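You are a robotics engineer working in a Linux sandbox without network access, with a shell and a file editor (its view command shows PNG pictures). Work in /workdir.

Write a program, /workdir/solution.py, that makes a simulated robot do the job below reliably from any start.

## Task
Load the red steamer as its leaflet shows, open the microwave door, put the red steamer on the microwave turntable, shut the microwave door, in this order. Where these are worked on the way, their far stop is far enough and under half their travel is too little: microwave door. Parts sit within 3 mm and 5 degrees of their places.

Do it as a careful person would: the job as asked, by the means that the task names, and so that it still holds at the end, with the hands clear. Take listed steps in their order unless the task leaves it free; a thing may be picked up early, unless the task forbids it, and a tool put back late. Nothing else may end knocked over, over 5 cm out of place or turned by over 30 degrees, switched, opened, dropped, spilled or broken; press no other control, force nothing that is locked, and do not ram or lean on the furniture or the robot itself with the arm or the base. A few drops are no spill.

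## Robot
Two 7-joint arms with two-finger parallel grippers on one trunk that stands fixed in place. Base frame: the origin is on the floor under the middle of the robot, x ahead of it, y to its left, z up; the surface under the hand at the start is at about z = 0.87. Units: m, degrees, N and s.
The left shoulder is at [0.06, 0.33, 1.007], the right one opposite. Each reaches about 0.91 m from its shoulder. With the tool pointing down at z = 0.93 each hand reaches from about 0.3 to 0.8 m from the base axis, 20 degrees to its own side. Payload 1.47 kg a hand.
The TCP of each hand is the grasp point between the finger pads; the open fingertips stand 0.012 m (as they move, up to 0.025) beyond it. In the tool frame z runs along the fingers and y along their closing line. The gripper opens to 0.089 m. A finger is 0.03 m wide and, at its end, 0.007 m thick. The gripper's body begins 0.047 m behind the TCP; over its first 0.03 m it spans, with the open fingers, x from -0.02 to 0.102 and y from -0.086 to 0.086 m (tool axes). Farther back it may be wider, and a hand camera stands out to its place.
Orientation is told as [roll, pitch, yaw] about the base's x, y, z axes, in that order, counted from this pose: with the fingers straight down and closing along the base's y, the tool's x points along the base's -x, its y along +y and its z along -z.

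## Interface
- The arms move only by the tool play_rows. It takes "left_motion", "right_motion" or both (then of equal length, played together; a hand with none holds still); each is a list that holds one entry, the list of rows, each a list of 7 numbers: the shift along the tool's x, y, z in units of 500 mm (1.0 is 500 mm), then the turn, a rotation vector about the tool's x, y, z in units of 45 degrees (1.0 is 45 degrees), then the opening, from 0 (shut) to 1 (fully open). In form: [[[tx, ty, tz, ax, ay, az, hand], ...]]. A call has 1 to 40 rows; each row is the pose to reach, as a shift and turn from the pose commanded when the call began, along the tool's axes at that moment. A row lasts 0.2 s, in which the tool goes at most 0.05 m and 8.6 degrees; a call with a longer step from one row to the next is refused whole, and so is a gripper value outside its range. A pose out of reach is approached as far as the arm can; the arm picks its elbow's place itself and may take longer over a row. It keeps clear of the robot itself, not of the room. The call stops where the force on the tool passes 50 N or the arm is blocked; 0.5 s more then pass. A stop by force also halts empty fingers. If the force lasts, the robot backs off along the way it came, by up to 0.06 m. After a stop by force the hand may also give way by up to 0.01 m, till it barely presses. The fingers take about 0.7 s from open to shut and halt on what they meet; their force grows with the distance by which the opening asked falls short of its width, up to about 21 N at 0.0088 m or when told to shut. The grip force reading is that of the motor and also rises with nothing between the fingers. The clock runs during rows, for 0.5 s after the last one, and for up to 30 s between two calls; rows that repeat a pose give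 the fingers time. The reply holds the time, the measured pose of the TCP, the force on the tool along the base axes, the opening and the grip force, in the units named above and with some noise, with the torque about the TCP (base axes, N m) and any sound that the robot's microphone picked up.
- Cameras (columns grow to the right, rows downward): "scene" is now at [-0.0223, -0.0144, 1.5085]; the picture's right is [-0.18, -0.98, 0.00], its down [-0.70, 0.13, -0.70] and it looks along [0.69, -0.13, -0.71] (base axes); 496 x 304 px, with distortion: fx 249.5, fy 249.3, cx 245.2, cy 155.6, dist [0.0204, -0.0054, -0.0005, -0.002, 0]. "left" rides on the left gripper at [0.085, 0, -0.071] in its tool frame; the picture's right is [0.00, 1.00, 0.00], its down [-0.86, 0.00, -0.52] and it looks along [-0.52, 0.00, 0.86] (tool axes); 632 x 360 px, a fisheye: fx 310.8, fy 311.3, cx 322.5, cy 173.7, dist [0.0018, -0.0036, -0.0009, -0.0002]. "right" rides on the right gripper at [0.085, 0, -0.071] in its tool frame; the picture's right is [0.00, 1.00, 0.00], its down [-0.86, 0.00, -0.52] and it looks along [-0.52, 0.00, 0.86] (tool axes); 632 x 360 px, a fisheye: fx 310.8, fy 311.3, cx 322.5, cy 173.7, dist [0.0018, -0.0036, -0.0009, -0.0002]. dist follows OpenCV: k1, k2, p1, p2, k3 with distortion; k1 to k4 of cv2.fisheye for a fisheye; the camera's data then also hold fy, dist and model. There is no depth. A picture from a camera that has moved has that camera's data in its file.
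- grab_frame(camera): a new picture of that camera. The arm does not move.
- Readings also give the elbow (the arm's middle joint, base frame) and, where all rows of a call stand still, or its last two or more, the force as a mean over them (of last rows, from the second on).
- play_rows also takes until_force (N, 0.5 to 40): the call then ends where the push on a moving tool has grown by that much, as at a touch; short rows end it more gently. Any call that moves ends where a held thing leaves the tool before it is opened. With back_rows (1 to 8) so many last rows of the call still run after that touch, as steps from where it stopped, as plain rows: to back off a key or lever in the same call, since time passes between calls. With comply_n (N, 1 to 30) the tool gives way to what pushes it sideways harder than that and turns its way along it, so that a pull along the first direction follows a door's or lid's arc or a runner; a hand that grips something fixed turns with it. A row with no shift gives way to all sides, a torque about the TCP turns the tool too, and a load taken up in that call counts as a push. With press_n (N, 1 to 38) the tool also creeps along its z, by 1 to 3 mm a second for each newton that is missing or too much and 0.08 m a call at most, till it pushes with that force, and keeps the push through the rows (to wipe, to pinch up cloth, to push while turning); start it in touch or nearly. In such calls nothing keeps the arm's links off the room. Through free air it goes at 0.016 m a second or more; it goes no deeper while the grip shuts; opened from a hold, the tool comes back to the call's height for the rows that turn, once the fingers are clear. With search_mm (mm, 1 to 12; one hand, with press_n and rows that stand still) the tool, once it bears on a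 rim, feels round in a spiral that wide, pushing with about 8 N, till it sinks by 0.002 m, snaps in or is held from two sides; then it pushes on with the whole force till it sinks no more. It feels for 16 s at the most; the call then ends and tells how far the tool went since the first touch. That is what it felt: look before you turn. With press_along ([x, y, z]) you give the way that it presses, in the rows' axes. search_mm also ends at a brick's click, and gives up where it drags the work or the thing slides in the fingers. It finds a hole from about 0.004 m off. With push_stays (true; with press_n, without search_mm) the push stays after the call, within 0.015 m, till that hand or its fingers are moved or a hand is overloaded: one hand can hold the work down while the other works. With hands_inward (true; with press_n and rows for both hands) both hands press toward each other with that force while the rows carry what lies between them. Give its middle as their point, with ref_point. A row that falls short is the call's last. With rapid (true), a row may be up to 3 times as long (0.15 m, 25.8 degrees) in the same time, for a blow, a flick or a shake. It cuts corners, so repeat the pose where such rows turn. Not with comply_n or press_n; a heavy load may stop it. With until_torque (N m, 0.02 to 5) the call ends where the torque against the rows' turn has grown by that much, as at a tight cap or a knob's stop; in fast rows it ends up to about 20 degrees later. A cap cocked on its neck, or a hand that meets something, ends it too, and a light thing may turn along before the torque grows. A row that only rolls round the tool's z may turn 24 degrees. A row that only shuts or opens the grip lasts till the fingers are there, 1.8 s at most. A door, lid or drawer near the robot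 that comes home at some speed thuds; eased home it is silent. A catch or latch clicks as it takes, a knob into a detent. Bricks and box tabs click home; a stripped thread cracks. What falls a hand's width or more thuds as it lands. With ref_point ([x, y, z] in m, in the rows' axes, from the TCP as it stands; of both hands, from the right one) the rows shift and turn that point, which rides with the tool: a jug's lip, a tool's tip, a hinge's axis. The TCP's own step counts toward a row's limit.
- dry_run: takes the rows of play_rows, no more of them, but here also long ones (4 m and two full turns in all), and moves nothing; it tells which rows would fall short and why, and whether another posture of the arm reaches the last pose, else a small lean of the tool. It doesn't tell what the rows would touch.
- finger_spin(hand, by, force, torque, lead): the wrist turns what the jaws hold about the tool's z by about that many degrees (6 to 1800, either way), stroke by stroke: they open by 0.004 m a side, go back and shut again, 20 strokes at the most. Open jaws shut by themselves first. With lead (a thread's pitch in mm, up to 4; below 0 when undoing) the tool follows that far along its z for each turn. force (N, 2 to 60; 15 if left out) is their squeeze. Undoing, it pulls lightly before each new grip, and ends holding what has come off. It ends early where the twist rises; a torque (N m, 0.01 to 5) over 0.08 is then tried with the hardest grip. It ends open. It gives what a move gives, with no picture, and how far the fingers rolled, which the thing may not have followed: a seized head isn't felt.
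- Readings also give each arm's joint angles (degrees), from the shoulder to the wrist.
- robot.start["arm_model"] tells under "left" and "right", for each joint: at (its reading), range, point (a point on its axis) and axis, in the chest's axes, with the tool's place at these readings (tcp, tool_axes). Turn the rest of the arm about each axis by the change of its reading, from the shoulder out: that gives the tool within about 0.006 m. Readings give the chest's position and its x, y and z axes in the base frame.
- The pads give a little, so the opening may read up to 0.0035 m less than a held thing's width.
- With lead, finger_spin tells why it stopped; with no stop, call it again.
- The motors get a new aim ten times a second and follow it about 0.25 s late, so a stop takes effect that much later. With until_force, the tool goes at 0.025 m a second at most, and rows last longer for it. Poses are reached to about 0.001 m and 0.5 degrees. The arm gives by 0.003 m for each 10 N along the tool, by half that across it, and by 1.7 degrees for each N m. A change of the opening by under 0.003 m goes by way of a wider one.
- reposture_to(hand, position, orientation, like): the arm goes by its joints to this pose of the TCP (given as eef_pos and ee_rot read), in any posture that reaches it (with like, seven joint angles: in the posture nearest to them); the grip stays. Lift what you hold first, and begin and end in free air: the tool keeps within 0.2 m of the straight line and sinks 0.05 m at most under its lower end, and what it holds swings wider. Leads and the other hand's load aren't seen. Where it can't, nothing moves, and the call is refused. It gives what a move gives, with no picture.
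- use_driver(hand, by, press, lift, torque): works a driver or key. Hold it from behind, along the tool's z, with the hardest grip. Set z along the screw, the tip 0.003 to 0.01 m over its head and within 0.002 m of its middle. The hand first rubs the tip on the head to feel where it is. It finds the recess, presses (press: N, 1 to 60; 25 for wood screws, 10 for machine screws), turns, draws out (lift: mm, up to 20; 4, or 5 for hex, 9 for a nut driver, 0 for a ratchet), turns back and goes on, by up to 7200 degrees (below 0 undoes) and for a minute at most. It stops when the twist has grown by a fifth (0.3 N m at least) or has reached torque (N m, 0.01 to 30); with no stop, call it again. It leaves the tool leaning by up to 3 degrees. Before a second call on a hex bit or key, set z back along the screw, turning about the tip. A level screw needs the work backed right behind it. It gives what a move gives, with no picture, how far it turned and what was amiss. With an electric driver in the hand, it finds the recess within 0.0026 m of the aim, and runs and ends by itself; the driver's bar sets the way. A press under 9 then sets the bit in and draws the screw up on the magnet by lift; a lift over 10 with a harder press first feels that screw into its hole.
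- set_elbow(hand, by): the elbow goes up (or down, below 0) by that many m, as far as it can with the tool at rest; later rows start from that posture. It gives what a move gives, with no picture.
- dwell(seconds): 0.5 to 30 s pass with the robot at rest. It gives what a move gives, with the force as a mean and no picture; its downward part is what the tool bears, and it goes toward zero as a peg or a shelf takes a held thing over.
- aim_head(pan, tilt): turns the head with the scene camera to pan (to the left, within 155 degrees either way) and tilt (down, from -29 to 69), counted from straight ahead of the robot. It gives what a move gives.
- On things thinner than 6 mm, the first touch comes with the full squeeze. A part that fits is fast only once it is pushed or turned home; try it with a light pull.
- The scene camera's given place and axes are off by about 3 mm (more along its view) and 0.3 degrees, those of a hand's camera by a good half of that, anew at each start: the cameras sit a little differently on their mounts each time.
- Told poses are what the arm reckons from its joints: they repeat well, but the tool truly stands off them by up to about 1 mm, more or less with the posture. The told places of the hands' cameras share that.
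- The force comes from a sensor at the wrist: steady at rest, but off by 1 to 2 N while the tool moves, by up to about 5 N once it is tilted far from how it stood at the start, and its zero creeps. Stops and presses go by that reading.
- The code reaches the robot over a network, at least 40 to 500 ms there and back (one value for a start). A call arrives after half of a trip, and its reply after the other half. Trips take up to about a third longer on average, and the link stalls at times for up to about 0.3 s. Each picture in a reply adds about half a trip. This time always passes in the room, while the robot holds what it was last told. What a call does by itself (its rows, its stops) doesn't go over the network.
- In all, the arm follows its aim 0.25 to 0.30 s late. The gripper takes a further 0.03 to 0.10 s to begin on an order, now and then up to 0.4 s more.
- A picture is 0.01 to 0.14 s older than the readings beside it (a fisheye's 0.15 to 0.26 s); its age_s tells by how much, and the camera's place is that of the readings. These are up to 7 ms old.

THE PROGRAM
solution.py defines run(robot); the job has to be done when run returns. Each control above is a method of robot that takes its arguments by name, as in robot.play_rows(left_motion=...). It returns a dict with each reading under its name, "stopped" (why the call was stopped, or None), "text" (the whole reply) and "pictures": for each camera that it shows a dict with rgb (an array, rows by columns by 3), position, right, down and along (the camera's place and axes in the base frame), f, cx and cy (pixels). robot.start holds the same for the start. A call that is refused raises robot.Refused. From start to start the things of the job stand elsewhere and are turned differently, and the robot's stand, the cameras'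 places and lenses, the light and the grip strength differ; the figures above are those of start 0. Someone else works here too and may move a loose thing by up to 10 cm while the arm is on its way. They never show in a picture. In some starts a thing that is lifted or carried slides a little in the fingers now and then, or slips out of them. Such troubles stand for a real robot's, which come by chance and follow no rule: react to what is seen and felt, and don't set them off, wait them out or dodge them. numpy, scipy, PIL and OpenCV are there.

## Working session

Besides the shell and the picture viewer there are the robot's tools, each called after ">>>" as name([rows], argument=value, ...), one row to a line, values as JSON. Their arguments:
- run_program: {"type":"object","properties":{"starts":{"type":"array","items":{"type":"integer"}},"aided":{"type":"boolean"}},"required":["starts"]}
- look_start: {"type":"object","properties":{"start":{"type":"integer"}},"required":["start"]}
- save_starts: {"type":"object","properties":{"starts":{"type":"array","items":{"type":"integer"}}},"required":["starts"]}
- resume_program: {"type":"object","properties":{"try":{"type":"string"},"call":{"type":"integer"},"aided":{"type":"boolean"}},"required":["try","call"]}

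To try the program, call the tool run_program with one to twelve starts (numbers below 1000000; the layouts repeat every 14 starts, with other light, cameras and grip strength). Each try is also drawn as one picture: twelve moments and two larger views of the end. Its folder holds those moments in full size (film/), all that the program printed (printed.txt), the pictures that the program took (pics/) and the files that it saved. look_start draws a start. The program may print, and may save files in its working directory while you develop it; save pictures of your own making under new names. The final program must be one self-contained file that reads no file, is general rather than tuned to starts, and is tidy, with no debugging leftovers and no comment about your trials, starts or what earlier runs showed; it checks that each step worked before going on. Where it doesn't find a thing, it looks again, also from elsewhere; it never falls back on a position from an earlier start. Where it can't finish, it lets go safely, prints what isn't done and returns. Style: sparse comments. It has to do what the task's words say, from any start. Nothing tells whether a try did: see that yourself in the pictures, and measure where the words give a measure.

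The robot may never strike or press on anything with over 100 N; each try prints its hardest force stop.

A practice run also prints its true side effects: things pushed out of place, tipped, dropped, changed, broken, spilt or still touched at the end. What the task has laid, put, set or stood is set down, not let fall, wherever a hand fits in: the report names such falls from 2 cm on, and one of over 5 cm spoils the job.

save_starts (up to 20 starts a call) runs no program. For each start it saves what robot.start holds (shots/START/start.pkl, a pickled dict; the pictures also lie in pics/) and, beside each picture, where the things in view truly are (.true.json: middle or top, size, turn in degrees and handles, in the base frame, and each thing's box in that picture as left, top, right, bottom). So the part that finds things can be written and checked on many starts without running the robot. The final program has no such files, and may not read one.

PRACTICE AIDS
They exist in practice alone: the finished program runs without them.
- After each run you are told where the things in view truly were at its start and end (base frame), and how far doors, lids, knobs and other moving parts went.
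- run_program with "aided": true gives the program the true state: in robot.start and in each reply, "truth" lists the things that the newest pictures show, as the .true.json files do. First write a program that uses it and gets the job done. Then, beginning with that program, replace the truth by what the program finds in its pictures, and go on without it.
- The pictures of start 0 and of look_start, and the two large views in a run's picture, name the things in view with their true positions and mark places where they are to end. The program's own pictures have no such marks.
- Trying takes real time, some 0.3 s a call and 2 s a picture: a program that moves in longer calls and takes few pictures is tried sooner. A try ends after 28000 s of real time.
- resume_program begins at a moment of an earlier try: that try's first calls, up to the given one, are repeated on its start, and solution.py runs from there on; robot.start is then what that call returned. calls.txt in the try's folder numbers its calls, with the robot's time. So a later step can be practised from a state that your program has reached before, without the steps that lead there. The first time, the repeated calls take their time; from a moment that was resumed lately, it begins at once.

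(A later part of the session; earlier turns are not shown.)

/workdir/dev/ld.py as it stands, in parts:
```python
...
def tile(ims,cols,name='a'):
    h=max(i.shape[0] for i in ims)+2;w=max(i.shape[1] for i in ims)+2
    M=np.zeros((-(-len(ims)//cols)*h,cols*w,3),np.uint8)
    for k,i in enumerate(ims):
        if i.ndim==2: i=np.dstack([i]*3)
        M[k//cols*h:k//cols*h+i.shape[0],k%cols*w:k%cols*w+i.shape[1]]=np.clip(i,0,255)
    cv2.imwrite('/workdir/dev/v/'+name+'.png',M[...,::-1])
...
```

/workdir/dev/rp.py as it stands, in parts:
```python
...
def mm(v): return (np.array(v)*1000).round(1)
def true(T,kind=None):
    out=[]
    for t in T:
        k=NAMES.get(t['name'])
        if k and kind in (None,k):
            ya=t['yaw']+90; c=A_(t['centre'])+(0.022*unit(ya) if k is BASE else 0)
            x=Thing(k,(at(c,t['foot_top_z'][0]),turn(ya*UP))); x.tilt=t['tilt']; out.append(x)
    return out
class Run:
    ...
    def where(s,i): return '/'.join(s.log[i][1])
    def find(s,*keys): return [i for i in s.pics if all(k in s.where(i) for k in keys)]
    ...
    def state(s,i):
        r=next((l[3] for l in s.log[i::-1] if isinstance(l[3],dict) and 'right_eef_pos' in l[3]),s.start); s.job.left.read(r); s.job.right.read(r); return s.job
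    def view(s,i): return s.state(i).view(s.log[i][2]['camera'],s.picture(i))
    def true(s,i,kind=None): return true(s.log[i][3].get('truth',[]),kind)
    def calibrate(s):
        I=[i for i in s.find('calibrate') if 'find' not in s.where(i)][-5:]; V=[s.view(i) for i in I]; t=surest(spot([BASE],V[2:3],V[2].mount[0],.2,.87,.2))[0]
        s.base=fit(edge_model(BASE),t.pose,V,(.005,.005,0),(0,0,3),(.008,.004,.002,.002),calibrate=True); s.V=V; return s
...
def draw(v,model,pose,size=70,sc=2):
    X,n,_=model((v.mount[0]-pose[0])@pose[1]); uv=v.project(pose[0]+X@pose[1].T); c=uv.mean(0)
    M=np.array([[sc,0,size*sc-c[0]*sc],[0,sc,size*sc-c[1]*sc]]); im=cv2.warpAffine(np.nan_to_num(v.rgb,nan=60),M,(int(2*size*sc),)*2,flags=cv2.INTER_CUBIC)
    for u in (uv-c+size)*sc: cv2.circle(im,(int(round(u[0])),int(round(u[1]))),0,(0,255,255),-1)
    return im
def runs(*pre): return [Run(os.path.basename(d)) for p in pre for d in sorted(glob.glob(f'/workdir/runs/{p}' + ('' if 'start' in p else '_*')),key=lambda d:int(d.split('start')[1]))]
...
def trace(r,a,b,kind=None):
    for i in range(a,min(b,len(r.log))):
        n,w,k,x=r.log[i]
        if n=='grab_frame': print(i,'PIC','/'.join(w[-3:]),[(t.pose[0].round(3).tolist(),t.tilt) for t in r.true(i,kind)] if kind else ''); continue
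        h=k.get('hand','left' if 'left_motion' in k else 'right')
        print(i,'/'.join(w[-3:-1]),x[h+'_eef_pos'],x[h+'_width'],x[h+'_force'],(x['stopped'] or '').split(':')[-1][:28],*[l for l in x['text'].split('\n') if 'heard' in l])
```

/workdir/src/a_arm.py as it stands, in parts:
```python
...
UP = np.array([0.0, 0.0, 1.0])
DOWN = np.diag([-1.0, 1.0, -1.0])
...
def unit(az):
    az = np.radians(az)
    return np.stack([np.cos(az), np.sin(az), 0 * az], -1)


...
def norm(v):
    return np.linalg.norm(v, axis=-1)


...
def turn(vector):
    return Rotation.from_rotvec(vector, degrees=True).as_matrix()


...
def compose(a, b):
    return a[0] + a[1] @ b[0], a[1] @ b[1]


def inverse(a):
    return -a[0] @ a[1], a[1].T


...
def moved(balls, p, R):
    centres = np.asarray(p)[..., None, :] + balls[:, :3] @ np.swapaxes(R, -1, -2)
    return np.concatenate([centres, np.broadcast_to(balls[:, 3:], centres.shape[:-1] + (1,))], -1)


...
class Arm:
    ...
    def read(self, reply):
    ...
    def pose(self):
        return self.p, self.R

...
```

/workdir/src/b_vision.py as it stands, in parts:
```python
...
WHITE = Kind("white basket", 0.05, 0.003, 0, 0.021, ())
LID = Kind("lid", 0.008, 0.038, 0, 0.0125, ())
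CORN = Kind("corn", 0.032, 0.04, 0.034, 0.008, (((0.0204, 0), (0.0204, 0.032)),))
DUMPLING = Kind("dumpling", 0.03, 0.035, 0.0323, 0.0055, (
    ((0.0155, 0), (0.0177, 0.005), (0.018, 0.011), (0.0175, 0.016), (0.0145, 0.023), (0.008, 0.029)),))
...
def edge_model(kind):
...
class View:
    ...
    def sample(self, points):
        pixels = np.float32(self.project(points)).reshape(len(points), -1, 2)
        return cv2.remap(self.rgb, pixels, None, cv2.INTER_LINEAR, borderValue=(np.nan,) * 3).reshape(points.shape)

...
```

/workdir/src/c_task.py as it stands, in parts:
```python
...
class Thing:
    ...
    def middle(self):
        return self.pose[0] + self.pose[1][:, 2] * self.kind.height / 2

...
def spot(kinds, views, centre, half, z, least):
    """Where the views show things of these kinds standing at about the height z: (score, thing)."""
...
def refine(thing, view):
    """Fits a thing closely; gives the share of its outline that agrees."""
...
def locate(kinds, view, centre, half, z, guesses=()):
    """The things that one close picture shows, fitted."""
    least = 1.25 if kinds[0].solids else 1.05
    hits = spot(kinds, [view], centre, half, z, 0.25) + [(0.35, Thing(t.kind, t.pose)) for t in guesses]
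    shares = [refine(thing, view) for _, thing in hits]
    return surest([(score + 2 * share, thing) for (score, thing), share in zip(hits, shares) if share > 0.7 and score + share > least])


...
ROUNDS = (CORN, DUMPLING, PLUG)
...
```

```bash
cd /workdir && ls runs/025_start13 runs/025_start13/film; cat runs/025_start13/printed.txt; sed -n 350,356p runs/025_start13/calls.txt | cut -c1-200; export OMP_NUM_THREADS=1; cat dev/slide.py; python3 dev/slide.py 025; cat > dev/t.py <<'E'
exec(open('/workdir/dev/rp.py').read())
for r in runs('019','020','021','022','023','025'):
    for i,(n,w,k,x) in enumerate(r.log):
        if isinstance(x,dict) and 'thud' in x['text']: print(r.name,i,w[-4:],x['time_s'],x.get('right_eef_pos'),x.get('right_width'),(x.get('stopped') or '')[:60])
r=Run('025_start13')
for i in range(349,354): print(r.log[i][3]['time_s'],r.log[i][3]['right_gripper_force'],r.log[i][3]['right_ee_rot'])
print(r.log[352][3]['text'][-600:])
E
python3 dev/t.py
```

```text
runs/025_start13:
calls.txt
film
film.png
log.pkl
pics
printed.txt
solution.py

runs/025_start13/film:
00_0s.png
01_37s.png
02_73s.png
03_100s.png
04_127s.png
05_159s.png
06_224s.png
07_279s.png
08_351s.png
09_436s.png
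10_602s.png
11_691s.png
Stopped: no dumpling is found. Not done: put the dumplings in, put the lid on, push the vent plug in, open the door, put the steamer on the turntable, shut the door.
350 555.8 s play_rows
351 556.8 s play_rows
352 558.9 s play_rows
353 561.4 s reposture_to
354 562.8 s reposture_to
355 564.2 s reposture_to
356 564.3 s grab_frame
exec(open('/workdir/dev/rp.py').read())
for r in runs(*sys.argv[1:]):
    out=[]
    for i in r.find('put'):
        g=max(k for k in range(i) if r.log[k][1][-3:-1]==['pick','grip']); n=max(k for k in r.find('pick') if k<g)
        G=r.state(g).right.pose; P=r.state(i).right.pose
        t0=min(r.true(n),key=lambda t:abs(norm((t.middle-G[0])[:2])-(0 if t.kind.solids or t.kind is LID else .068))+abs(t.middle[2]-G[0][2]))
        T=r.true(i,t0.kind)
        if not T: out.append(f'{i}:{t0.kind.name[:3]} unseen'); continue
        t1=min(T,key=lambda t:norm(t.middle-P[0]))
        d=(t1.middle-P[0])@P[1]-(t0.middle-G[0])@G[1]
        if abs(d[[0,2]]).max()>.0016 or t1.tilt>1: out.append(f'{i}:{t0.kind.name[:3]} {mm(d).tolist()} tilt{t1.tilt}')
    print(r.name,len(r.find('put')),*out)
025_start2 13 109:cor [-1.0, 0.0, 5.5] tilt0 252:whi [-0.1, -0.1, 5.6] tilt1 396:lid [-0.7, -0.1, 2.7] tilt0
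025_start3 16 236:dum [-0.1, 0.6, 2.8] tilt4 385:lid [0.4, 0.6, 5.1] tilt0
025_start5 15 81:gre [-0.4, -1.0, 1.7] tilt1
025_start6 17 145:cor [0.4, -0.2, 1.7] tilt0 197:cor [0.1, -1.3, 2.9] tilt0 223:whi [-0.3, -0.4, 2.0] tilt1 419:lid [0.5, -0.6, 2.0] tilt1 511:lid [-0.3, 0.2, 2.4] tilt0
025_start8 17 209:whi [0.1, -0.3, 1.7] tilt1 343:lid [0.3, 0.9, 1.8] tilt1 375:lid [-0.1, -0.5, 1.8] tilt1
025_start11 18 85:gre [-0.6, -0.9, 2.8] tilt1 229:whi [0.1, -0.5, 2.1] tilt1 285:dum [-46.4, -48.6, 73.5] tilt0
025_start12 16 84:gre [-0.6, -1.4, 1.7] tilt1 218:whi [1.1, -0.2, 5.1] tilt1 515:lid [-0.2, 0.3, 1.9] tilt1
025_start13 11 286:dum [-71.6, 47.5, 46.9] tilt0 355:dum [-71.9, 46.6, 49.0] tilt0Traceback (most recent call last):
  File "/workdir/dev/t.py", line 2, in <module>
    for r in runs('019','020','021','022','023','025'):
             ~~~~^^^^^^^^^^^^^^^^^^^^^^^^^^^^^^^^^^^^^
  File "<string>", line 49, in runs
  File "<string>", line 19, in __init__
ValueError: too many values to unpack (expected 2)
```

```bash
cd /workdir && export OMP_NUM_THREADS=1; cat > dev/t.py <<'E'
exec(open('/workdir/dev/rp.py').read())
for r in runs('020','021','022','023','025'):
    for i,(n,w,k,x) in enumerate(r.log):
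        if isinstance(x,dict) and 'thud' in x['text']: print(r.name,i,w[-4:],x['time_s'],x.get('right_eef_pos'),x.get('right_width'),(x.get('stopped') or '')[:60])
r=Run('025_start13')
for i in range(349,354): print(r.log[i][3]['time_s'],r.log[i][3]['right_gripper_force'],r.log[i][3]['right_ee_rot'])
print(r.log[352][3]['text'][-600:])
trace(r,276,288,DUMPLING)
r=Run('025_start11');trace(r,275,287,DUMPLING)
for r in runs('025'):
    out=[]
    for i,(n,w,k,x) in enumerate(r.log):
        if w[-3:-1]==['put','move'] and r.log[i-1][1][-3:-1]==['pick','grip'] and abs(x['right_width']-.0323)<.002:
            g=r.log[i-1][3]; R=r.state(i).right.R
            out.append(f"{i}: {np.degrees(np.arccos(-R[2,2])):.0f}° {g['right_width']*1e3:.1f} {g['right_gripper_force']} > {x['right_width']*1e3:.1f} {x['right_gripper_force']} > {r.log[i+1][3]['right_width']*1e3:.1f} {r.log[i+1][3]['right_gripper_force']} |")
    print(r.name,*out)
E
python3 dev/t.py
```

```text
Traceback (most recent call last):
  File "/workdir/dev/t.py", line 2, in <module>
    for r in runs('020','021','022','023','025'):
             ~~~~^^^^^^^^^^^^^^^^^^^^^^^^^^^^^^^
  File "<string>", line 49, in runs
  File "<string>", line 19, in __init__
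FileNotFoundError: [Errno 2] No such file or directory: '/workdir/runs/022_start1/log.pkl'
```

```bash
cd /workdir && export OMP_NUM_THREADS=1; sed -i "s/'022',//" dev/t.py; python3 dev/t.py
```

```text
Traceback (most recent call last):
  File "/workdir/dev/t.py", line 2, in <module>
    for r in runs('020','021','023','025'):
             ~~~~^^^^^^^^^^^^^^^^^^^^^^^^^
  File "<string>", line 49, in runs
  File "<string>", line 19, in __init__
FileNotFoundError: [Errno 2] No such file or directory: '/workdir/runs/023_start1/log.pkl'
```

```bash
cd /workdir && export OMP_NUM_THREADS=1; sed -i "s/'023',//" dev/t.py; python3 dev/t.py
```

```text
025_start13 352 ['transfer', 'put', 'travel', 'swing_to'] 561.4 [0.518, -0.2127, 1.042] 0.032 stopped (right hand): the held thing left the tool; the comm
555.8 1.6 [-0.1, 23.8, -179.6]
556.8 1.2 [-0.1, 23.8, -179.6]
558.9 1.2 [-0.1, 23.8, -179.6]
561.4 0.0 [0.6, 24.1, -114.1]
562.8 0.1 [0.7, 21.9, -79.3]
 129.0, -2.3]
left_elbow: [0.0221, 0.34, 1.302]
right_eef_pos: [0.518, -0.2127, 1.042]
right_ee_rot: [0.6, 24.1, -114.1]
right_force: [-2.1, -0.3, 1.3]
right_ft_torque: [-0.01, -0.15, -0.1]
right_width: 0.032
right_gripper_force: 0.0
right_joint angles: [9.3, -11.3, -3.1, 122.0, 23.4, 58.3, -70.1]
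right_elbow: [0.0542, -0.3341, 1.305]
chest position: [-0.0005, -0.0006, 1.0071]
chest axes: [[1.0, -0.0006, 0.0002], [0.0006, 1.0, 0.0005], [-0.0002, -0.0005, 1.0]]
head pan, tilt: [-8.2, 47.3]
heard: thud
stopped (right hand): the held thing left the tool; the commanded pose is now the measured one
276 pick/travel [0.7268, -0.2412, 0.9602] 0.0884 [-0.3, 0.2, 0.4] 
277 settle/move [0.7268, -0.2414, 0.9602] 0.0497 [-0.1, 0.0, 0.0] 
278 PIC transfer/pick/view [([0.509, -0.186, 0.874], 0), ([0.327, -0.179, 0.948], 0), ([0.765, -0.241, 0.87], 0), ([0.262, -0.246, 0.948], 0)]
279 pick/touch [0.75, -0.241, 0.9061] 0.0497 [-0.4, -0.2, 0.4] 
280 settle/move [0.751, -0.2412, 0.906] 0.0497 [-0.7, -0.3, 0.5] 
281 settle/move [0.7511, -0.2412, 0.9061] 0.0497 [-0.2, -0.2, 0.7] 
282 pick/grip [0.7511, -0.2413, 0.9062] 0.0328 [-0.4, 0.0, 0.7] 
283 pick/grip [0.7511, -0.2413, 0.9061] 0.0328 [-0.1, -0.4, 0.6] 
284 put/move [0.7505, -0.2414, 0.9769] 0.0325 [-0.7, -0.1, 0.4] 
285 put/travel [0.3179, -0.2355, 1.0562] 0.0325 [-0.5, -0.2, 0.1] 
286 PIC transfer/put/view [([0.509, -0.186, 0.874], 0), ([0.327, -0.179, 0.948], 0), ([0.764, -0.241, 0.87], 0), ([0.262, -0.246, 0.948], 0)]
287 put/move [0.3182, -0.2343, 1.0565] 0.0325 [-0.8, -0.5, 0.5] 
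275 settle/move [0.6087, -0.3056, 0.9625] 0.0488 [-0.4, 0.0, -0.1] 
276 settle/move [0.6088, -0.3056, 0.9624] 0.0488 [-0.4, -0.1, 0.1] 
277 PIC transfer/pick/view [([0.505, -0.257, 0.874], 0), ([0.613, -0.306, 0.874], 0), ([0.513, -0.36, 0.874], 0), ([0.331, -0.277, 0.948], 0)]
278 pick/touch [0.6098, -0.3052, 0.9058] 0.0488 [-0.2, 0.1, 0.1] 
279 settle/move [0.6094, -0.3061, 0.9058] 0.0488 [-0.3, 0.2, 0.3] 
280 settle/move [0.6096, -0.305, 0.9059] 0.0488 [-0.3, 0.2, 0.2] 
281 pick/grip [0.6096, -0.3052, 0.9058] 0.0328 [-0.3, 0.1, 0.2] 
282 pick/grip [0.6096, -0.3052, 0.9058] 0.0328 [-0.4, 0.1, 0.2] 
283 put/move [0.6097, -0.3052, 0.9758] 0.0328 [-0.5, -0.1, -0.1] 
284 put/travel [0.3275, -0.341, 1.0534] 0.0328 [-0.3, 0.3, 0.3] 
285 PIC transfer/put/view [([0.505, -0.257, 0.874], 0), ([0.591, -0.371, 0.874], 0), ([0.513, -0.36, 0.874], 0), ([0.331, -0.277, 0.948], 0)]
286 put/move [0.328, -0.341, 1.0532] 0.0328 [-0.5, 0.3, 0.2] 
025_start2 290: 24° 32.9 0.9 > 32.9 0.2 > 32.9 0.2 | 317: 0° 33.2 1.3 > 33.2 1.2 > 33.2 0.5 | 342: 0° 33.2 0.6 > 33.2 0.6 > 33.2 0.6 | 367: 0° 32.9 1.5 > 32.9 1.2 > 32.9 1.1 |
025_start3 234: 0° 32.9 1.6 > 32.9 0.7 > 32.9 1.0 | 259: 12° 32.6 1.8 > 31.8 1.6 > 31.8 1.9 | 285: 12° 32.6 1.0 > 32.6 1.1 > 32.6 1.6 | 308: 0° 32.9 1.1 > 32.9 1.9 > 32.9 1.2 |
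025_start5 250: 0° 32.9 1.2 > 32.9 1.5 > 32.9 1.5 | 277: 0° 32.9 1.8 > 32.9 1.4 > 32.9 1.9 | 302: 0° 32.4 1.1 > 32.4 1.5 > 32.4 1.1 | 328: 12° 32.4 0.6 > 32.4 0.9 > 32.4 1.5 |
025_start6 253: 0° 32.7 1.1 > 32.7 1.0 > 32.7 1.7 | 277: 0° 32.7 1.5 > 32.7 2.0 > 32.7 1.9 | 303: 0° 32.7 1.1 > 32.7 1.2 > 32.7 1.0 | 329: 12° 32.3 1.4 > 32.3 0.3 > 32.3 0.8 |
025_start8 240: 0° 32.8 1.4 > 32.8 1.7 > 32.8 0.9 | 266: 12° 32.8 0.8 > 32.8 1.3 > 32.8 0.7 | 290: 0° 32.5 1.4 > 32.5 1.5 > 32.5 1.0 | 314: 0° 32.8 1.1 > 32.8 1.0 > 32.8 1.6 |
025_start11 258: 0° 33.6 1.6 > 32.8 1.4 > 32.8 1.4 | 283: 0° 32.8 0.0 > 32.8 0.0 > 32.8 0.1 | 308: 0° 32.4 1.3 > 32.4 1.7 > 32.4 1.7 | 335: 0° 32.8 1.6 > 32.8 1.3 > 32.8 1.5 | 361: 0° 32.8 1.1 > 32.4 1.1 > 32.4 1.2 |
025_start12 246: 0° 31.9 2.0 > 31.9 2.1 > 31.9 1.7 | 271: 0° 31.9 2.4 > 31.9 1.6 > 31.9 1.9 | 295: 0° 31.9 1.6 > 31.9 2.0 > 31.9 1.6 | 320: 12° 32.9 1.0 > 32.9 0.5 > 32.9 0.8 |
025_start13 236: 0° 32.8 2.0 > 32.8 1.6 > 32.8 1.7 | 261: 12° 32.5 1.4 > 32.5 1.3 > 32.5 1.3 | 284: 24° 32.8 0.4 > 32.5 0.0 > 32.5 0.0 | 307: 0° 32.5 1.9 > 32.5 1.1 > 32.5 1.6 | 351: 24° 32.5 1.2 > 32.5 1.2 > 32.0 0.0 |
```

```bash
cd /workdir && export OMP_NUM_THREADS=1; cat > dev/t.py <<'E'
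exec(open('/workdir/dev/rp.py').read())
ims=[]
for name,kind,a,b in (('025_start2',CORN,93,239),('025_start13',DUMPLING,365,440)):
    r=Run(name).calibrate()
    for i in [i for i in r.find('examine') if a<i<b]:
        v=r.view(i); c=v.mount[0]+v.mount[1][:,2]*.17
        seen=locate(ROUNDS,v,c,.14,.872)
        T=sorted(r.true(i),key=lambda t:norm(t.middle-c))[0]
        print(name,i,c.round(3),T.kind.name,T.middle.round(3),[(t.kind.name,mm(t.middle-T.middle)) for t in seen if norm(t.middle-T.middle)<.03], r.where(i+1).split('/')[-4:])
        if 'pick' not in r.where(i+1):
            hits=spot(ROUNDS,[v],T.middle,.05,.872,.2)
            print('   ',[(t.kind.name,round(float(s),2),round(refine(t,v),2),t.upright) for s,t in hits if norm(t.middle-T.middle)<.02])
            ims.append(draw(v,edge_model(T.kind),T.pose,70,3))
tile(ims,3)
E
python3 dev/t.py
```

```text
025_start2 96 [ 0.738 -0.465  0.903] corn [ 0.737 -0.47   0.886] [('corn', array([-0.2,  2.5,  2. ]))] ['transfer', 'pick', 'travel', 'swing_to']
025_start2 123 [ 0.749 -0.234  0.904] corn [ 0.748 -0.238  0.886] [] ['examine', 'look', 'travel', 'swing_to']
    []
025_start2 125 [ 0.618 -0.413  0.904] corn [ 0.615 -0.417  0.89 ] [('corn', array([-0.5,  2.6, -2. ]))] ['transfer', 'pick', 'travel', 'swing_to']
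025_start2 151 [ 0.615 -0.354  0.904] corn [ 0.615 -0.356  0.89 ] [('corn', array([-0.8,  2.6, -2. ]))] ['transfer', 'pick', 'travel', 'swing_to']
025_start2 193 [ 0.749 -0.237  0.904] corn [ 0.748 -0.238  0.886] [] ['survey', 'look', 'travel', 'swing_to']
    []
025_start2 215 [ 0.748 -0.235  0.904] corn [ 0.748 -0.238  0.886] [('corn', array([-1.6,  1.1,  2. ]))] ['transfer', 'pick', 'travel', 'swing_to']
025_start13 367 [ 0.226 -0.239  0.962] dumpling [ 0.262 -0.246  0.963] [] ['survey', 'look', 'travel', 'swing_to']
    []
025_start13 387 [ 0.496 -0.155  0.902] dumpling [ 0.495 -0.155  0.883] [] ['examine', 'look', 'travel', 'swing_to']
    [('dumpling', 0.54, np.float64(0.6), np.True_)]
025_start13 390 [ 0.228 -0.24   0.962] dumpling [ 0.262 -0.246  0.963] [] ['survey', 'look', 'travel', 'swing_to']
    []
025_start13 411 [ 0.496 -0.156  0.902] dumpling [ 0.495 -0.155  0.883] [] ['examine', 'look', 'travel', 'swing_to']
    [('dumpling', 0.54, np.float64(0.56), np.True_), ('vent plug', 0.4, np.float64(0.63), np.True_), ('vent plug', 0.3, np.float64(0.52), np.False_)]
025_start13 415 [ 0.227 -0.24   0.961] dumpling [ 0.262 -0.246  0.963] [] ['survey', 'look', 'travel', 'swing_to']
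    []
```

View /workdir/dev/v/a.png

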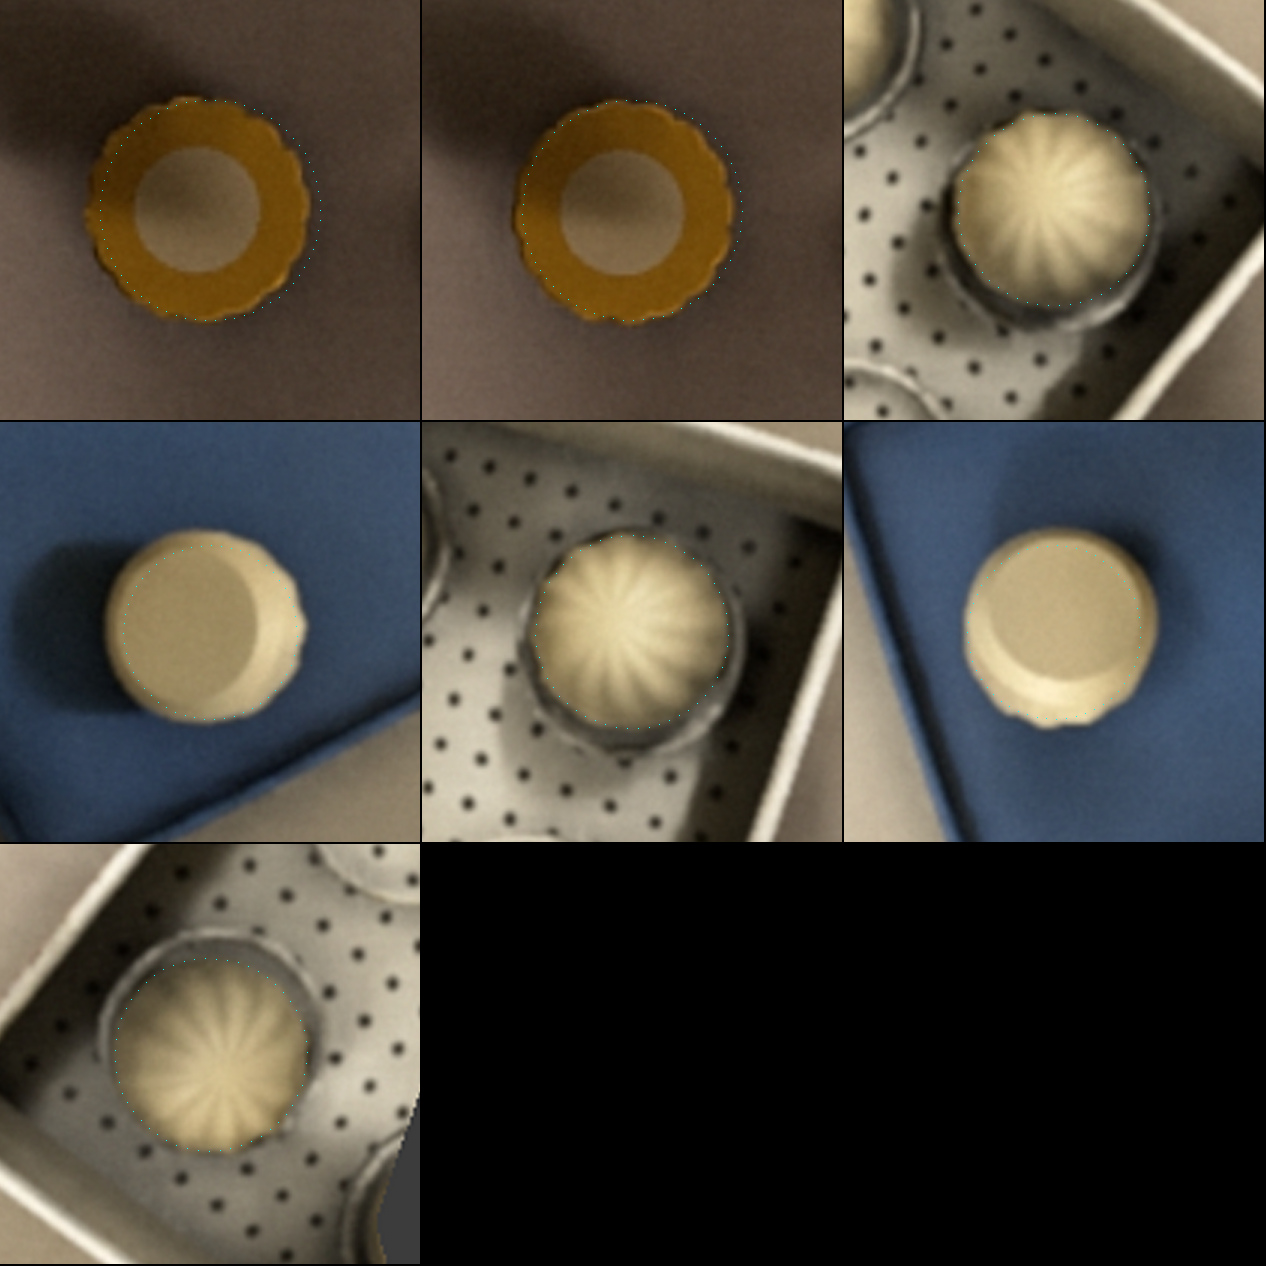

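```bash
cd /workdir && export OMP_NUM_THREADS=1; cat > dev/t.py <<'E'
exec(open('/workdir/dev/rp.py').read())
C=[];P=[]
def pleats(v,p):
    ring=np.array([p+r*unit(np.arange(0,360,4.))+z*UP for r,z in ((.009,.027),(.011,.026),(.013,.024))])
    g=np.log(v.sample(ring).mean(-1)+10)
    return np.abs(np.fft.rfft(g.mean(0)))/45
for r in runs('021','025'):
    r.calibrate()
    for i in r.find('examine')+r.find('recheck'):
        v=r.view(i); c=v.mount[0]+v.mount[1][:,2]*.18
        for t in r.true(i):
            if norm(t.middle-c)>.075: continue
            if t.kind is CORN and t.tilt<5 and not r.true(i,WHITE) or t.kind is CORN and t.pose[0][2]<.88:
                s=v.sample((t.pose[0]+.032*UP+.016*unit(np.arange(0,360,15.)))[None])[0]; m=np.nanmedian(s,0); C.append([m[0],m[1]/m[0],(m[1]-m[2]-10)/m[1]])
            if t.kind is DUMPLING and (t.pose[0][2]<.88 or 'fill' in r.where(i)):
                x=Thing(DUMPLING,(t.pose[0]+(.004*UP if t.tilt>90 else 0),np.eye(3))); sh=refine(x,v); P.append([t.tilt,sh,*pleats(v,x.pose[0])[:24]])
C=np.array(C);P=np.array(P); P=P[np.isfinite(P).all(1)]
print(len(C),np.nanpercentile(C,[0,1,5,50,95,100],axis=0))
U=P[P[:,0]<20]; print(len(U)); print(np.median(U[:,2:],0)); e=lambda P:np.sqrt((P[:,2+10:2+19]**2).sum(1))
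print(np.percentile(e(U),[0,1,5,50,100]),np.percentile(U[:,1],[0,1,5,50])); print(e(P[P[:,0]>20]),P[P[:,0]>20,:2])
E
python3 dev/t.py; cat dev/ev.py; cat dev/sim.py | head -80
```

```text
82 [[ 91.5513   0.6525   0.3535]
 [ 92.9751   0.6531   0.5972]
 [103.7094   0.6669   0.6698]
 [141.1426   0.7468   0.7102]
 [201.7322   0.7996   0.7389]
 [228.1406   0.8185   0.7533]]
410
[9.6883 0.248  0.0367 0.0205 0.0109 0.008  0.0057 0.0054 0.0048 0.0047 0.0061 0.0301 0.0123 0.0247 0.006  0.0036 0.0023 0.0017 0.0016 0.0015 0.0014 0.0015 0.0014 0.0016]
[0.0212 0.0255 0.0284 0.0432 0.0729] [0.375  0.7269 0.9286 1.    ]
[0.0036 0.0035] [[158.       0.5818]
 [158.       0.5818]]
exec(open('/workdir/dev/rp.py').read())
for r in runs(*sys.argv[1:]):
    r.calibrate(); S={}; j=r.job; j.oven=(A_([.6144,-.0441,0])+r.o,turn(-.95*UP))
    for i in r.find('examine')+r.find('recheck')+r.find('add_layer/look'):
        v=r.view(i); c=v.mount[0]+.19*v.mount[1][:,2]; ex='examine' in r.where(i); T=min(r.true(i),key=lambda t:norm(t.middle+t.kind.height/2*UP-c)+.03*(not ex and bool(t.kind.solids)))
        z=.872 if ex else T.pose[0][2]
        L=[t for t in locate(ROUNDS if T.kind.solids else [T.kind],v,T.middle,.14 if T.kind.solids else .2,z) if j.is_loose(t)]; want=[T]
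        if not ex and T.kind is not BASE and not T.kind.solids:
            k={GREEN:CORN,WHITE:DUMPLING,LID:PLUG}[T.kind]; want+=[t for t in r.true(i,k) if t.overlaps(T)]
            L+=[t for t in locate([k],v,T.middle,.085,z+(.016 if k is PLUG else .01)) if np.abs((t.middle-T.middle)@T.pose[1]).max()<.055]
        for W in want:
            if not any(t.kind is W.kind and norm(t.middle-W.middle)<.006 for t in L): print('miss',r.name,i,W.kind.name)
        for t in L:
            e=err(r,i,t)
            if e is None or norm(e)>6: print('false',r.name,i,t.kind.name,t.upright,t.middle-r.o)
            elif any(norm(t.middle-W.middle)<.01 for W in want): S.setdefault(t.kind.name[:3]+('' if ex else '*'),[]).append([*e,refine(t,v)])
    print(r.name,*[f"{k} {np.mean(a,0)[:3].round(1).tolist()}±{np.std(a,0)[:2].max():.1f} q{np.min(a,0)[3]:.2f}".replace(', ',',') for k,a in S.items()])
"""kinematic dry test of the task layer with perception replaced by the truth"""
import sys,json,glob,time,traceback
for f in ('src/a_arm.py','src/b_vision.py','src/c_task.py','dev/fake.py'): exec(compile(open('/workdir/'+f).read(),f,'exec'))
np.set_printoptions(suppress=True,linewidth=170,precision=3)
NAMES={'red steamer':BASE,'green steamer basket':GREEN,'white steamer basket':WHITE,'red steamer lid':LID,'corn piece':CORN,'dumpling':DUMPLING,'white vent plug':PLUG}
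def layout(n):
    T={}
    for f in glob.glob(f'/workdir/shots/{n}/pics/*.true.json'):
        for t in json.load(open(f))['things']: T[(t['name'],tuple(t.get('centre',t.get('top'))))]=t
    o=at(np.array([t for t in T.values() if t['name']=='microwave door'][0]['pivot'])-[.634,.351,0],0); W=[]
    for t in T.values():
        if t['name'] in NAMES:
            k=NAMES[t['name']]; ya=t['yaw']+90; c=np.array(t['centre'])+(0.022*unit(ya) if k is BASE else 0)
            if t['tilt']>45: R=turn(180*UP)@turn(90*unit(90)); W.append(Thing(k,(c-R[:,2]*k.height/2,R)))
            else: W.append(Thing(k,(at(c,t['foot_top_z'][0]),turn(ya*UP))))
    return o,W
def setup(n):
    o,W=layout(n); r=Fake(n); r.aim_head=lambda **k:None; j=Job(r)
    R=turn(OVEN_YAW*UP); j.oven=(o+[.634,.351,0]-R@HINGE,R); j.site=(o+[.2997,-.313,.87],turn(-90*UP)); j.loose=W; j.view=lambda *a:None
    return j
OVEN_YAW=-.95
def move(j,t,places):
    t0=time.time(); c=j.choose(t,places); tag='direct'
    for k,sp in enumerate(j.spare_places(t)):
        if not c: c=j.choose(t,sp); tag='spare%d'%k
    if not c: raise Trouble('no choice '+t.kind.name)
    g,r=c; A=j.right; B=j.room([t])[2:]
    gg,gr=hand_gaps([g],t.kind.width+.014,B)[0],hand_gaps([r],t.kind.width+.006,B)[0]
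    lean=np.degrees(np.arccos(min(1,-g[1][2,2])))
    if tag!='direct' or lean>1 or gg<.007 or gr<.003: print('  ',t.kind.name,tag,t.middle,'lean',round(lean),'gaps',round(gg,4),round(gr,4),'yaw',round(heading(g[1][:,1])+90),round(heading(r[1][:,1])+90),'cpu',round(time.time()-t0,1))
    j.look(t.middle); A.travel(backed(g,.06),g,raised(g,.075)); A.opening=t.kind.width; A.move(*g); hold=compose(inverse(t.pose),g); j.held=t; A.load=moved(t.balls(),*inverse(hold)); A.move(*raised(g,.07))
    ab=raised(r,.075); A.travel((ab[0]-.06*at(ab[1][:,0],0)*(not t.kind.solids and t.kind is not BASE),ab[1]),ab,r,backed(r,.06)); A.move(*r); t.pose=compose(r,inverse(hold)); j.held=None; A.load=EMPTY; A.move(*backed(r,.06)); j.look(t.middle+.02*UP)
    return tag=='direct'
def load_all(j):
    j.park(j.left)
    for x,y in SURVEY: j.look(j.point(x,y,COUNTER),.31)
    b=[t for t in j.loose if t.kind is BASE][0]
    for d,a in ((0.2, -110), (0.26, -55), (0.2, 0), (0.26, 55), (0.2, 110)): j.look(b.middle,d,a)
    for y, z, around in ((0.22, 1.03, -25), (0.01, 1.08, -45), (0.01, 0.99, -10)): j.look(j.point(0,y,z),.24,around,(85,70))
    site=j.site
    def on(kind,places):
        t=[t for t in j.loose if t.kind is kind][0]
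        for k in range(3):
            if move(j,t,places): j.loose.remove(t); j.stack.append(t); return t
        raise Trouble('loop')
    top=on(BASE,[site])
    for t in list(j.loose):
        if t.kind.solids and np.abs(t.middle-site[0]).max()<HALF+t.radius+.055: move(j,t,[])
    for kind,food in ((GREEN,CORN),(WHITE,DUMPLING)):
        top=on(kind,[nest(top)]); free=seats(top)
        while free: t=on(food,free); free=[s for s in free if norm(s[0]-t.pose[0])>.002]
    top=on(LID,[nest(top)]); on(PLUG,[raised(top.pose,.016)])
if __name__=='__main__':
  for n in map(int,sys.argv[1:]):
    t=time.time(); j=setup(n); print('layout',n)
    try:
        load_all(j); seq=iter([18,90,0]); j.see_door=lambda *a:(a and print('  hook',a),next(seq))[1]; j.open_door(); print('  door',j.door); j.recheck=lambda:j.look(j.stack[-1].middle)
        g=j.right.grip; j.right.grip=lambda w:g(w or .02); fit=lambda m,p,*a,**k:(p,1); j.carry_in(); j.shut_door(); print('  door',j.door)
    except Trouble as e: print('TROUBLE',e, [f.name for f in traceback.extract_tb(e.__traceback__)])
    print('  cpu',round(time.time()-t))
```

```bash
cd /workdir && export OMP_NUM_THREADS=1; cat > dev/t.py <<'E'
exec(open('/workdir/dev/rp.py').read())
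r=Run('025_start13').calibrate()
for i in (387,411):
    v=r.view(i)
    for s,t in spot([DUMPLING],[v],A_([.495,-.155,0]),.04,.872,.25):
        a=refine(t,v); t.pose=compose(t.pose,(.03*UP,DOWN)); print(s,a,refine(t,v),t.middle)
# visible rim points with the lid in the hand
r=Run('025_start12').calibrate(); j=r.state(359); P=j.right.pose; lid=r.true(359,LID)[0]
rim=edge_model(WHITE)(UP)[0]-WHITE.height*UP
for balls in (lid.balls(),np.array([(x,y,.005,.008) for x in (-.064,.064) for y in (-.064,.064)])):
  for yaw in (0,30,45):
    R=turn((lid.yaw+yaw)*UP); j.right.load=moved(moved(balls,lid.pose[0],R),*inverse(P)); v=r.view(359)
    for h in (.069,.12):
        best=sorted(((int(np.isfinite(v.sample((lid.pose[0]-h*UP-(x,y,0)+rim@R.T)[:,None]+.003*unit(np.arange(4)*90.))).all((1,2)).sum()),round(float(x),3),round(float(y),3)) for x in np.arange(-.1,.05,.01) for y in np.arange(-.1,.101,.02)),reverse=True)
        print(yaw,h,best[:4],[b for b in best if b[2]==0][:5])
E
python3 dev/t.py
```

```text
0.5353275 0.6 0.7241379310344828 [ 0.4968 -0.1541  0.887 ]
0.5394635 0.5636363636363636 0.7586206896551724 [ 0.4963 -0.1542  0.887 ]
0 0.069 [(77, -0.01, 0.1), (77, -0.01, -0.1), (76, -0.02, 0.1), (75, -0.0, -0.1)] [(41, -0.01, 0.0), (25, -0.0, 0.0), (17, -0.02, 0.0), (14, -0.03, 0.0), (14, -0.04, 0.0)]
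0 0.12 [(50, -0.01, -0.1), (50, -0.02, 0.1), (49, -0.02, -0.1), (48, -0.01, 0.1)] [(43, -0.01, 0.0), (37, -0.0, 0.0), (21, -0.02, 0.0), (16, -0.03, 0.0), (16, -0.04, 0.0)]
30 0.069 [(64, -0.01, 0.1), (63, -0.0, 0.1), (60, 0.01, 0.1), (59, -0.0, -0.1)] [(26, -0.08, 0.0), (25, -0.02, 0.0), (21, -0.09, 0.0), (20, -0.03, 0.0), (20, -0.07, 0.0)]
30 0.12 [(59, -0.0, -0.1), (58, -0.01, -0.1), (54, 0.01, -0.1), (54, -0.01, 0.1)] [(25, -0.02, 0.0), (20, -0.03, 0.0), (19, -0.01, 0.0), (18, -0.04, 0.0), (17, -0.05, 0.0)]
45 0.069 [(65, -0.0, -0.1), (62, -0.0, 0.1), (61, -0.01, 0.1), (61, -0.01, -0.1)] [(37, -0.04, 0.0), (34, -0.05, 0.0), (31, -0.06, 0.0), (26, -0.07, 0.0), (25, -0.03, 0.0)]
45 0.12 [(59, -0.0, -0.1), (58, -0.0, 0.1), (56, -0.01, 0.1), (55, 0.01, -0.1)] [(29, -0.05, 0.0), (27, -0.06, 0.0), (23, -0.07, 0.0), (20, -0.1, 0.0), (19, -0.08, 0.0)]
0 0.069 [(92, -0.01, -0.1), (90, -0.01, 0.1), (89, -0.0, -0.1), (89, -0.02, 0.1)] [(43, -0.01, 0.0), (37, -0.0, 0.0), (22, 0.01, 0.0), (19, -0.02, 0.0), (16, -0.03, 0.0)]
0 0.12 [(84, -0.01, 0.1), (84, -0.01, -0.1), (83, -0.02, 0.1), (81, -0.0, 0.1)] [(49, -0.01, 0.0), (43, -0.0, 0.0), (37, 0.01, 0.0), (27, -0.02, 0.0), (22, -0.03, 0.0)]
30 0.069 [(84, 0.04, -0.1), (84, 0.03, -0.1), (84, 0.02, -0.1), (77, 0.05, -0.1)] [(40, -0.05, 0.0), (35, -0.06, 0.0), (34, -0.07, 0.0), (33, -0.08, 0.0), (32, -0.04, 0.0)]
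30 0.12 [(75, -0.1, -0.1), (66, -0.0, -0.1), (66, -0.01, 0.1), (65, -0.01, -0.1)] [(33, -0.0, 0.0), (31, -0.01, 0.0), (30, -0.08, 0.0), (29, -0.07, 0.0), (28, -0.02, 0.0)]
45 0.069 [(76, 0.05, 0.1), (73, 0.05, -0.1), (69, -0.0, 0.1), (69, -0.0, -0.1)] [(53, -0.02, 0.0), (50, -0.03, 0.0), (46, -0.04, 0.0), (42, -0.05, 0.0), (39, -0.06, 0.0)]
45 0.12 [(68, -0.0, 0.1), (67, -0.0, -0.1), (66, -0.01, 0.1), (65, 0.01, -0.1)] [(48, -0.03, 0.0), (43, -0.04, 0.0), (40, -0.05, 0.0), (37, -0.02, 0.0), (37, -0.06, 0.0)]
```

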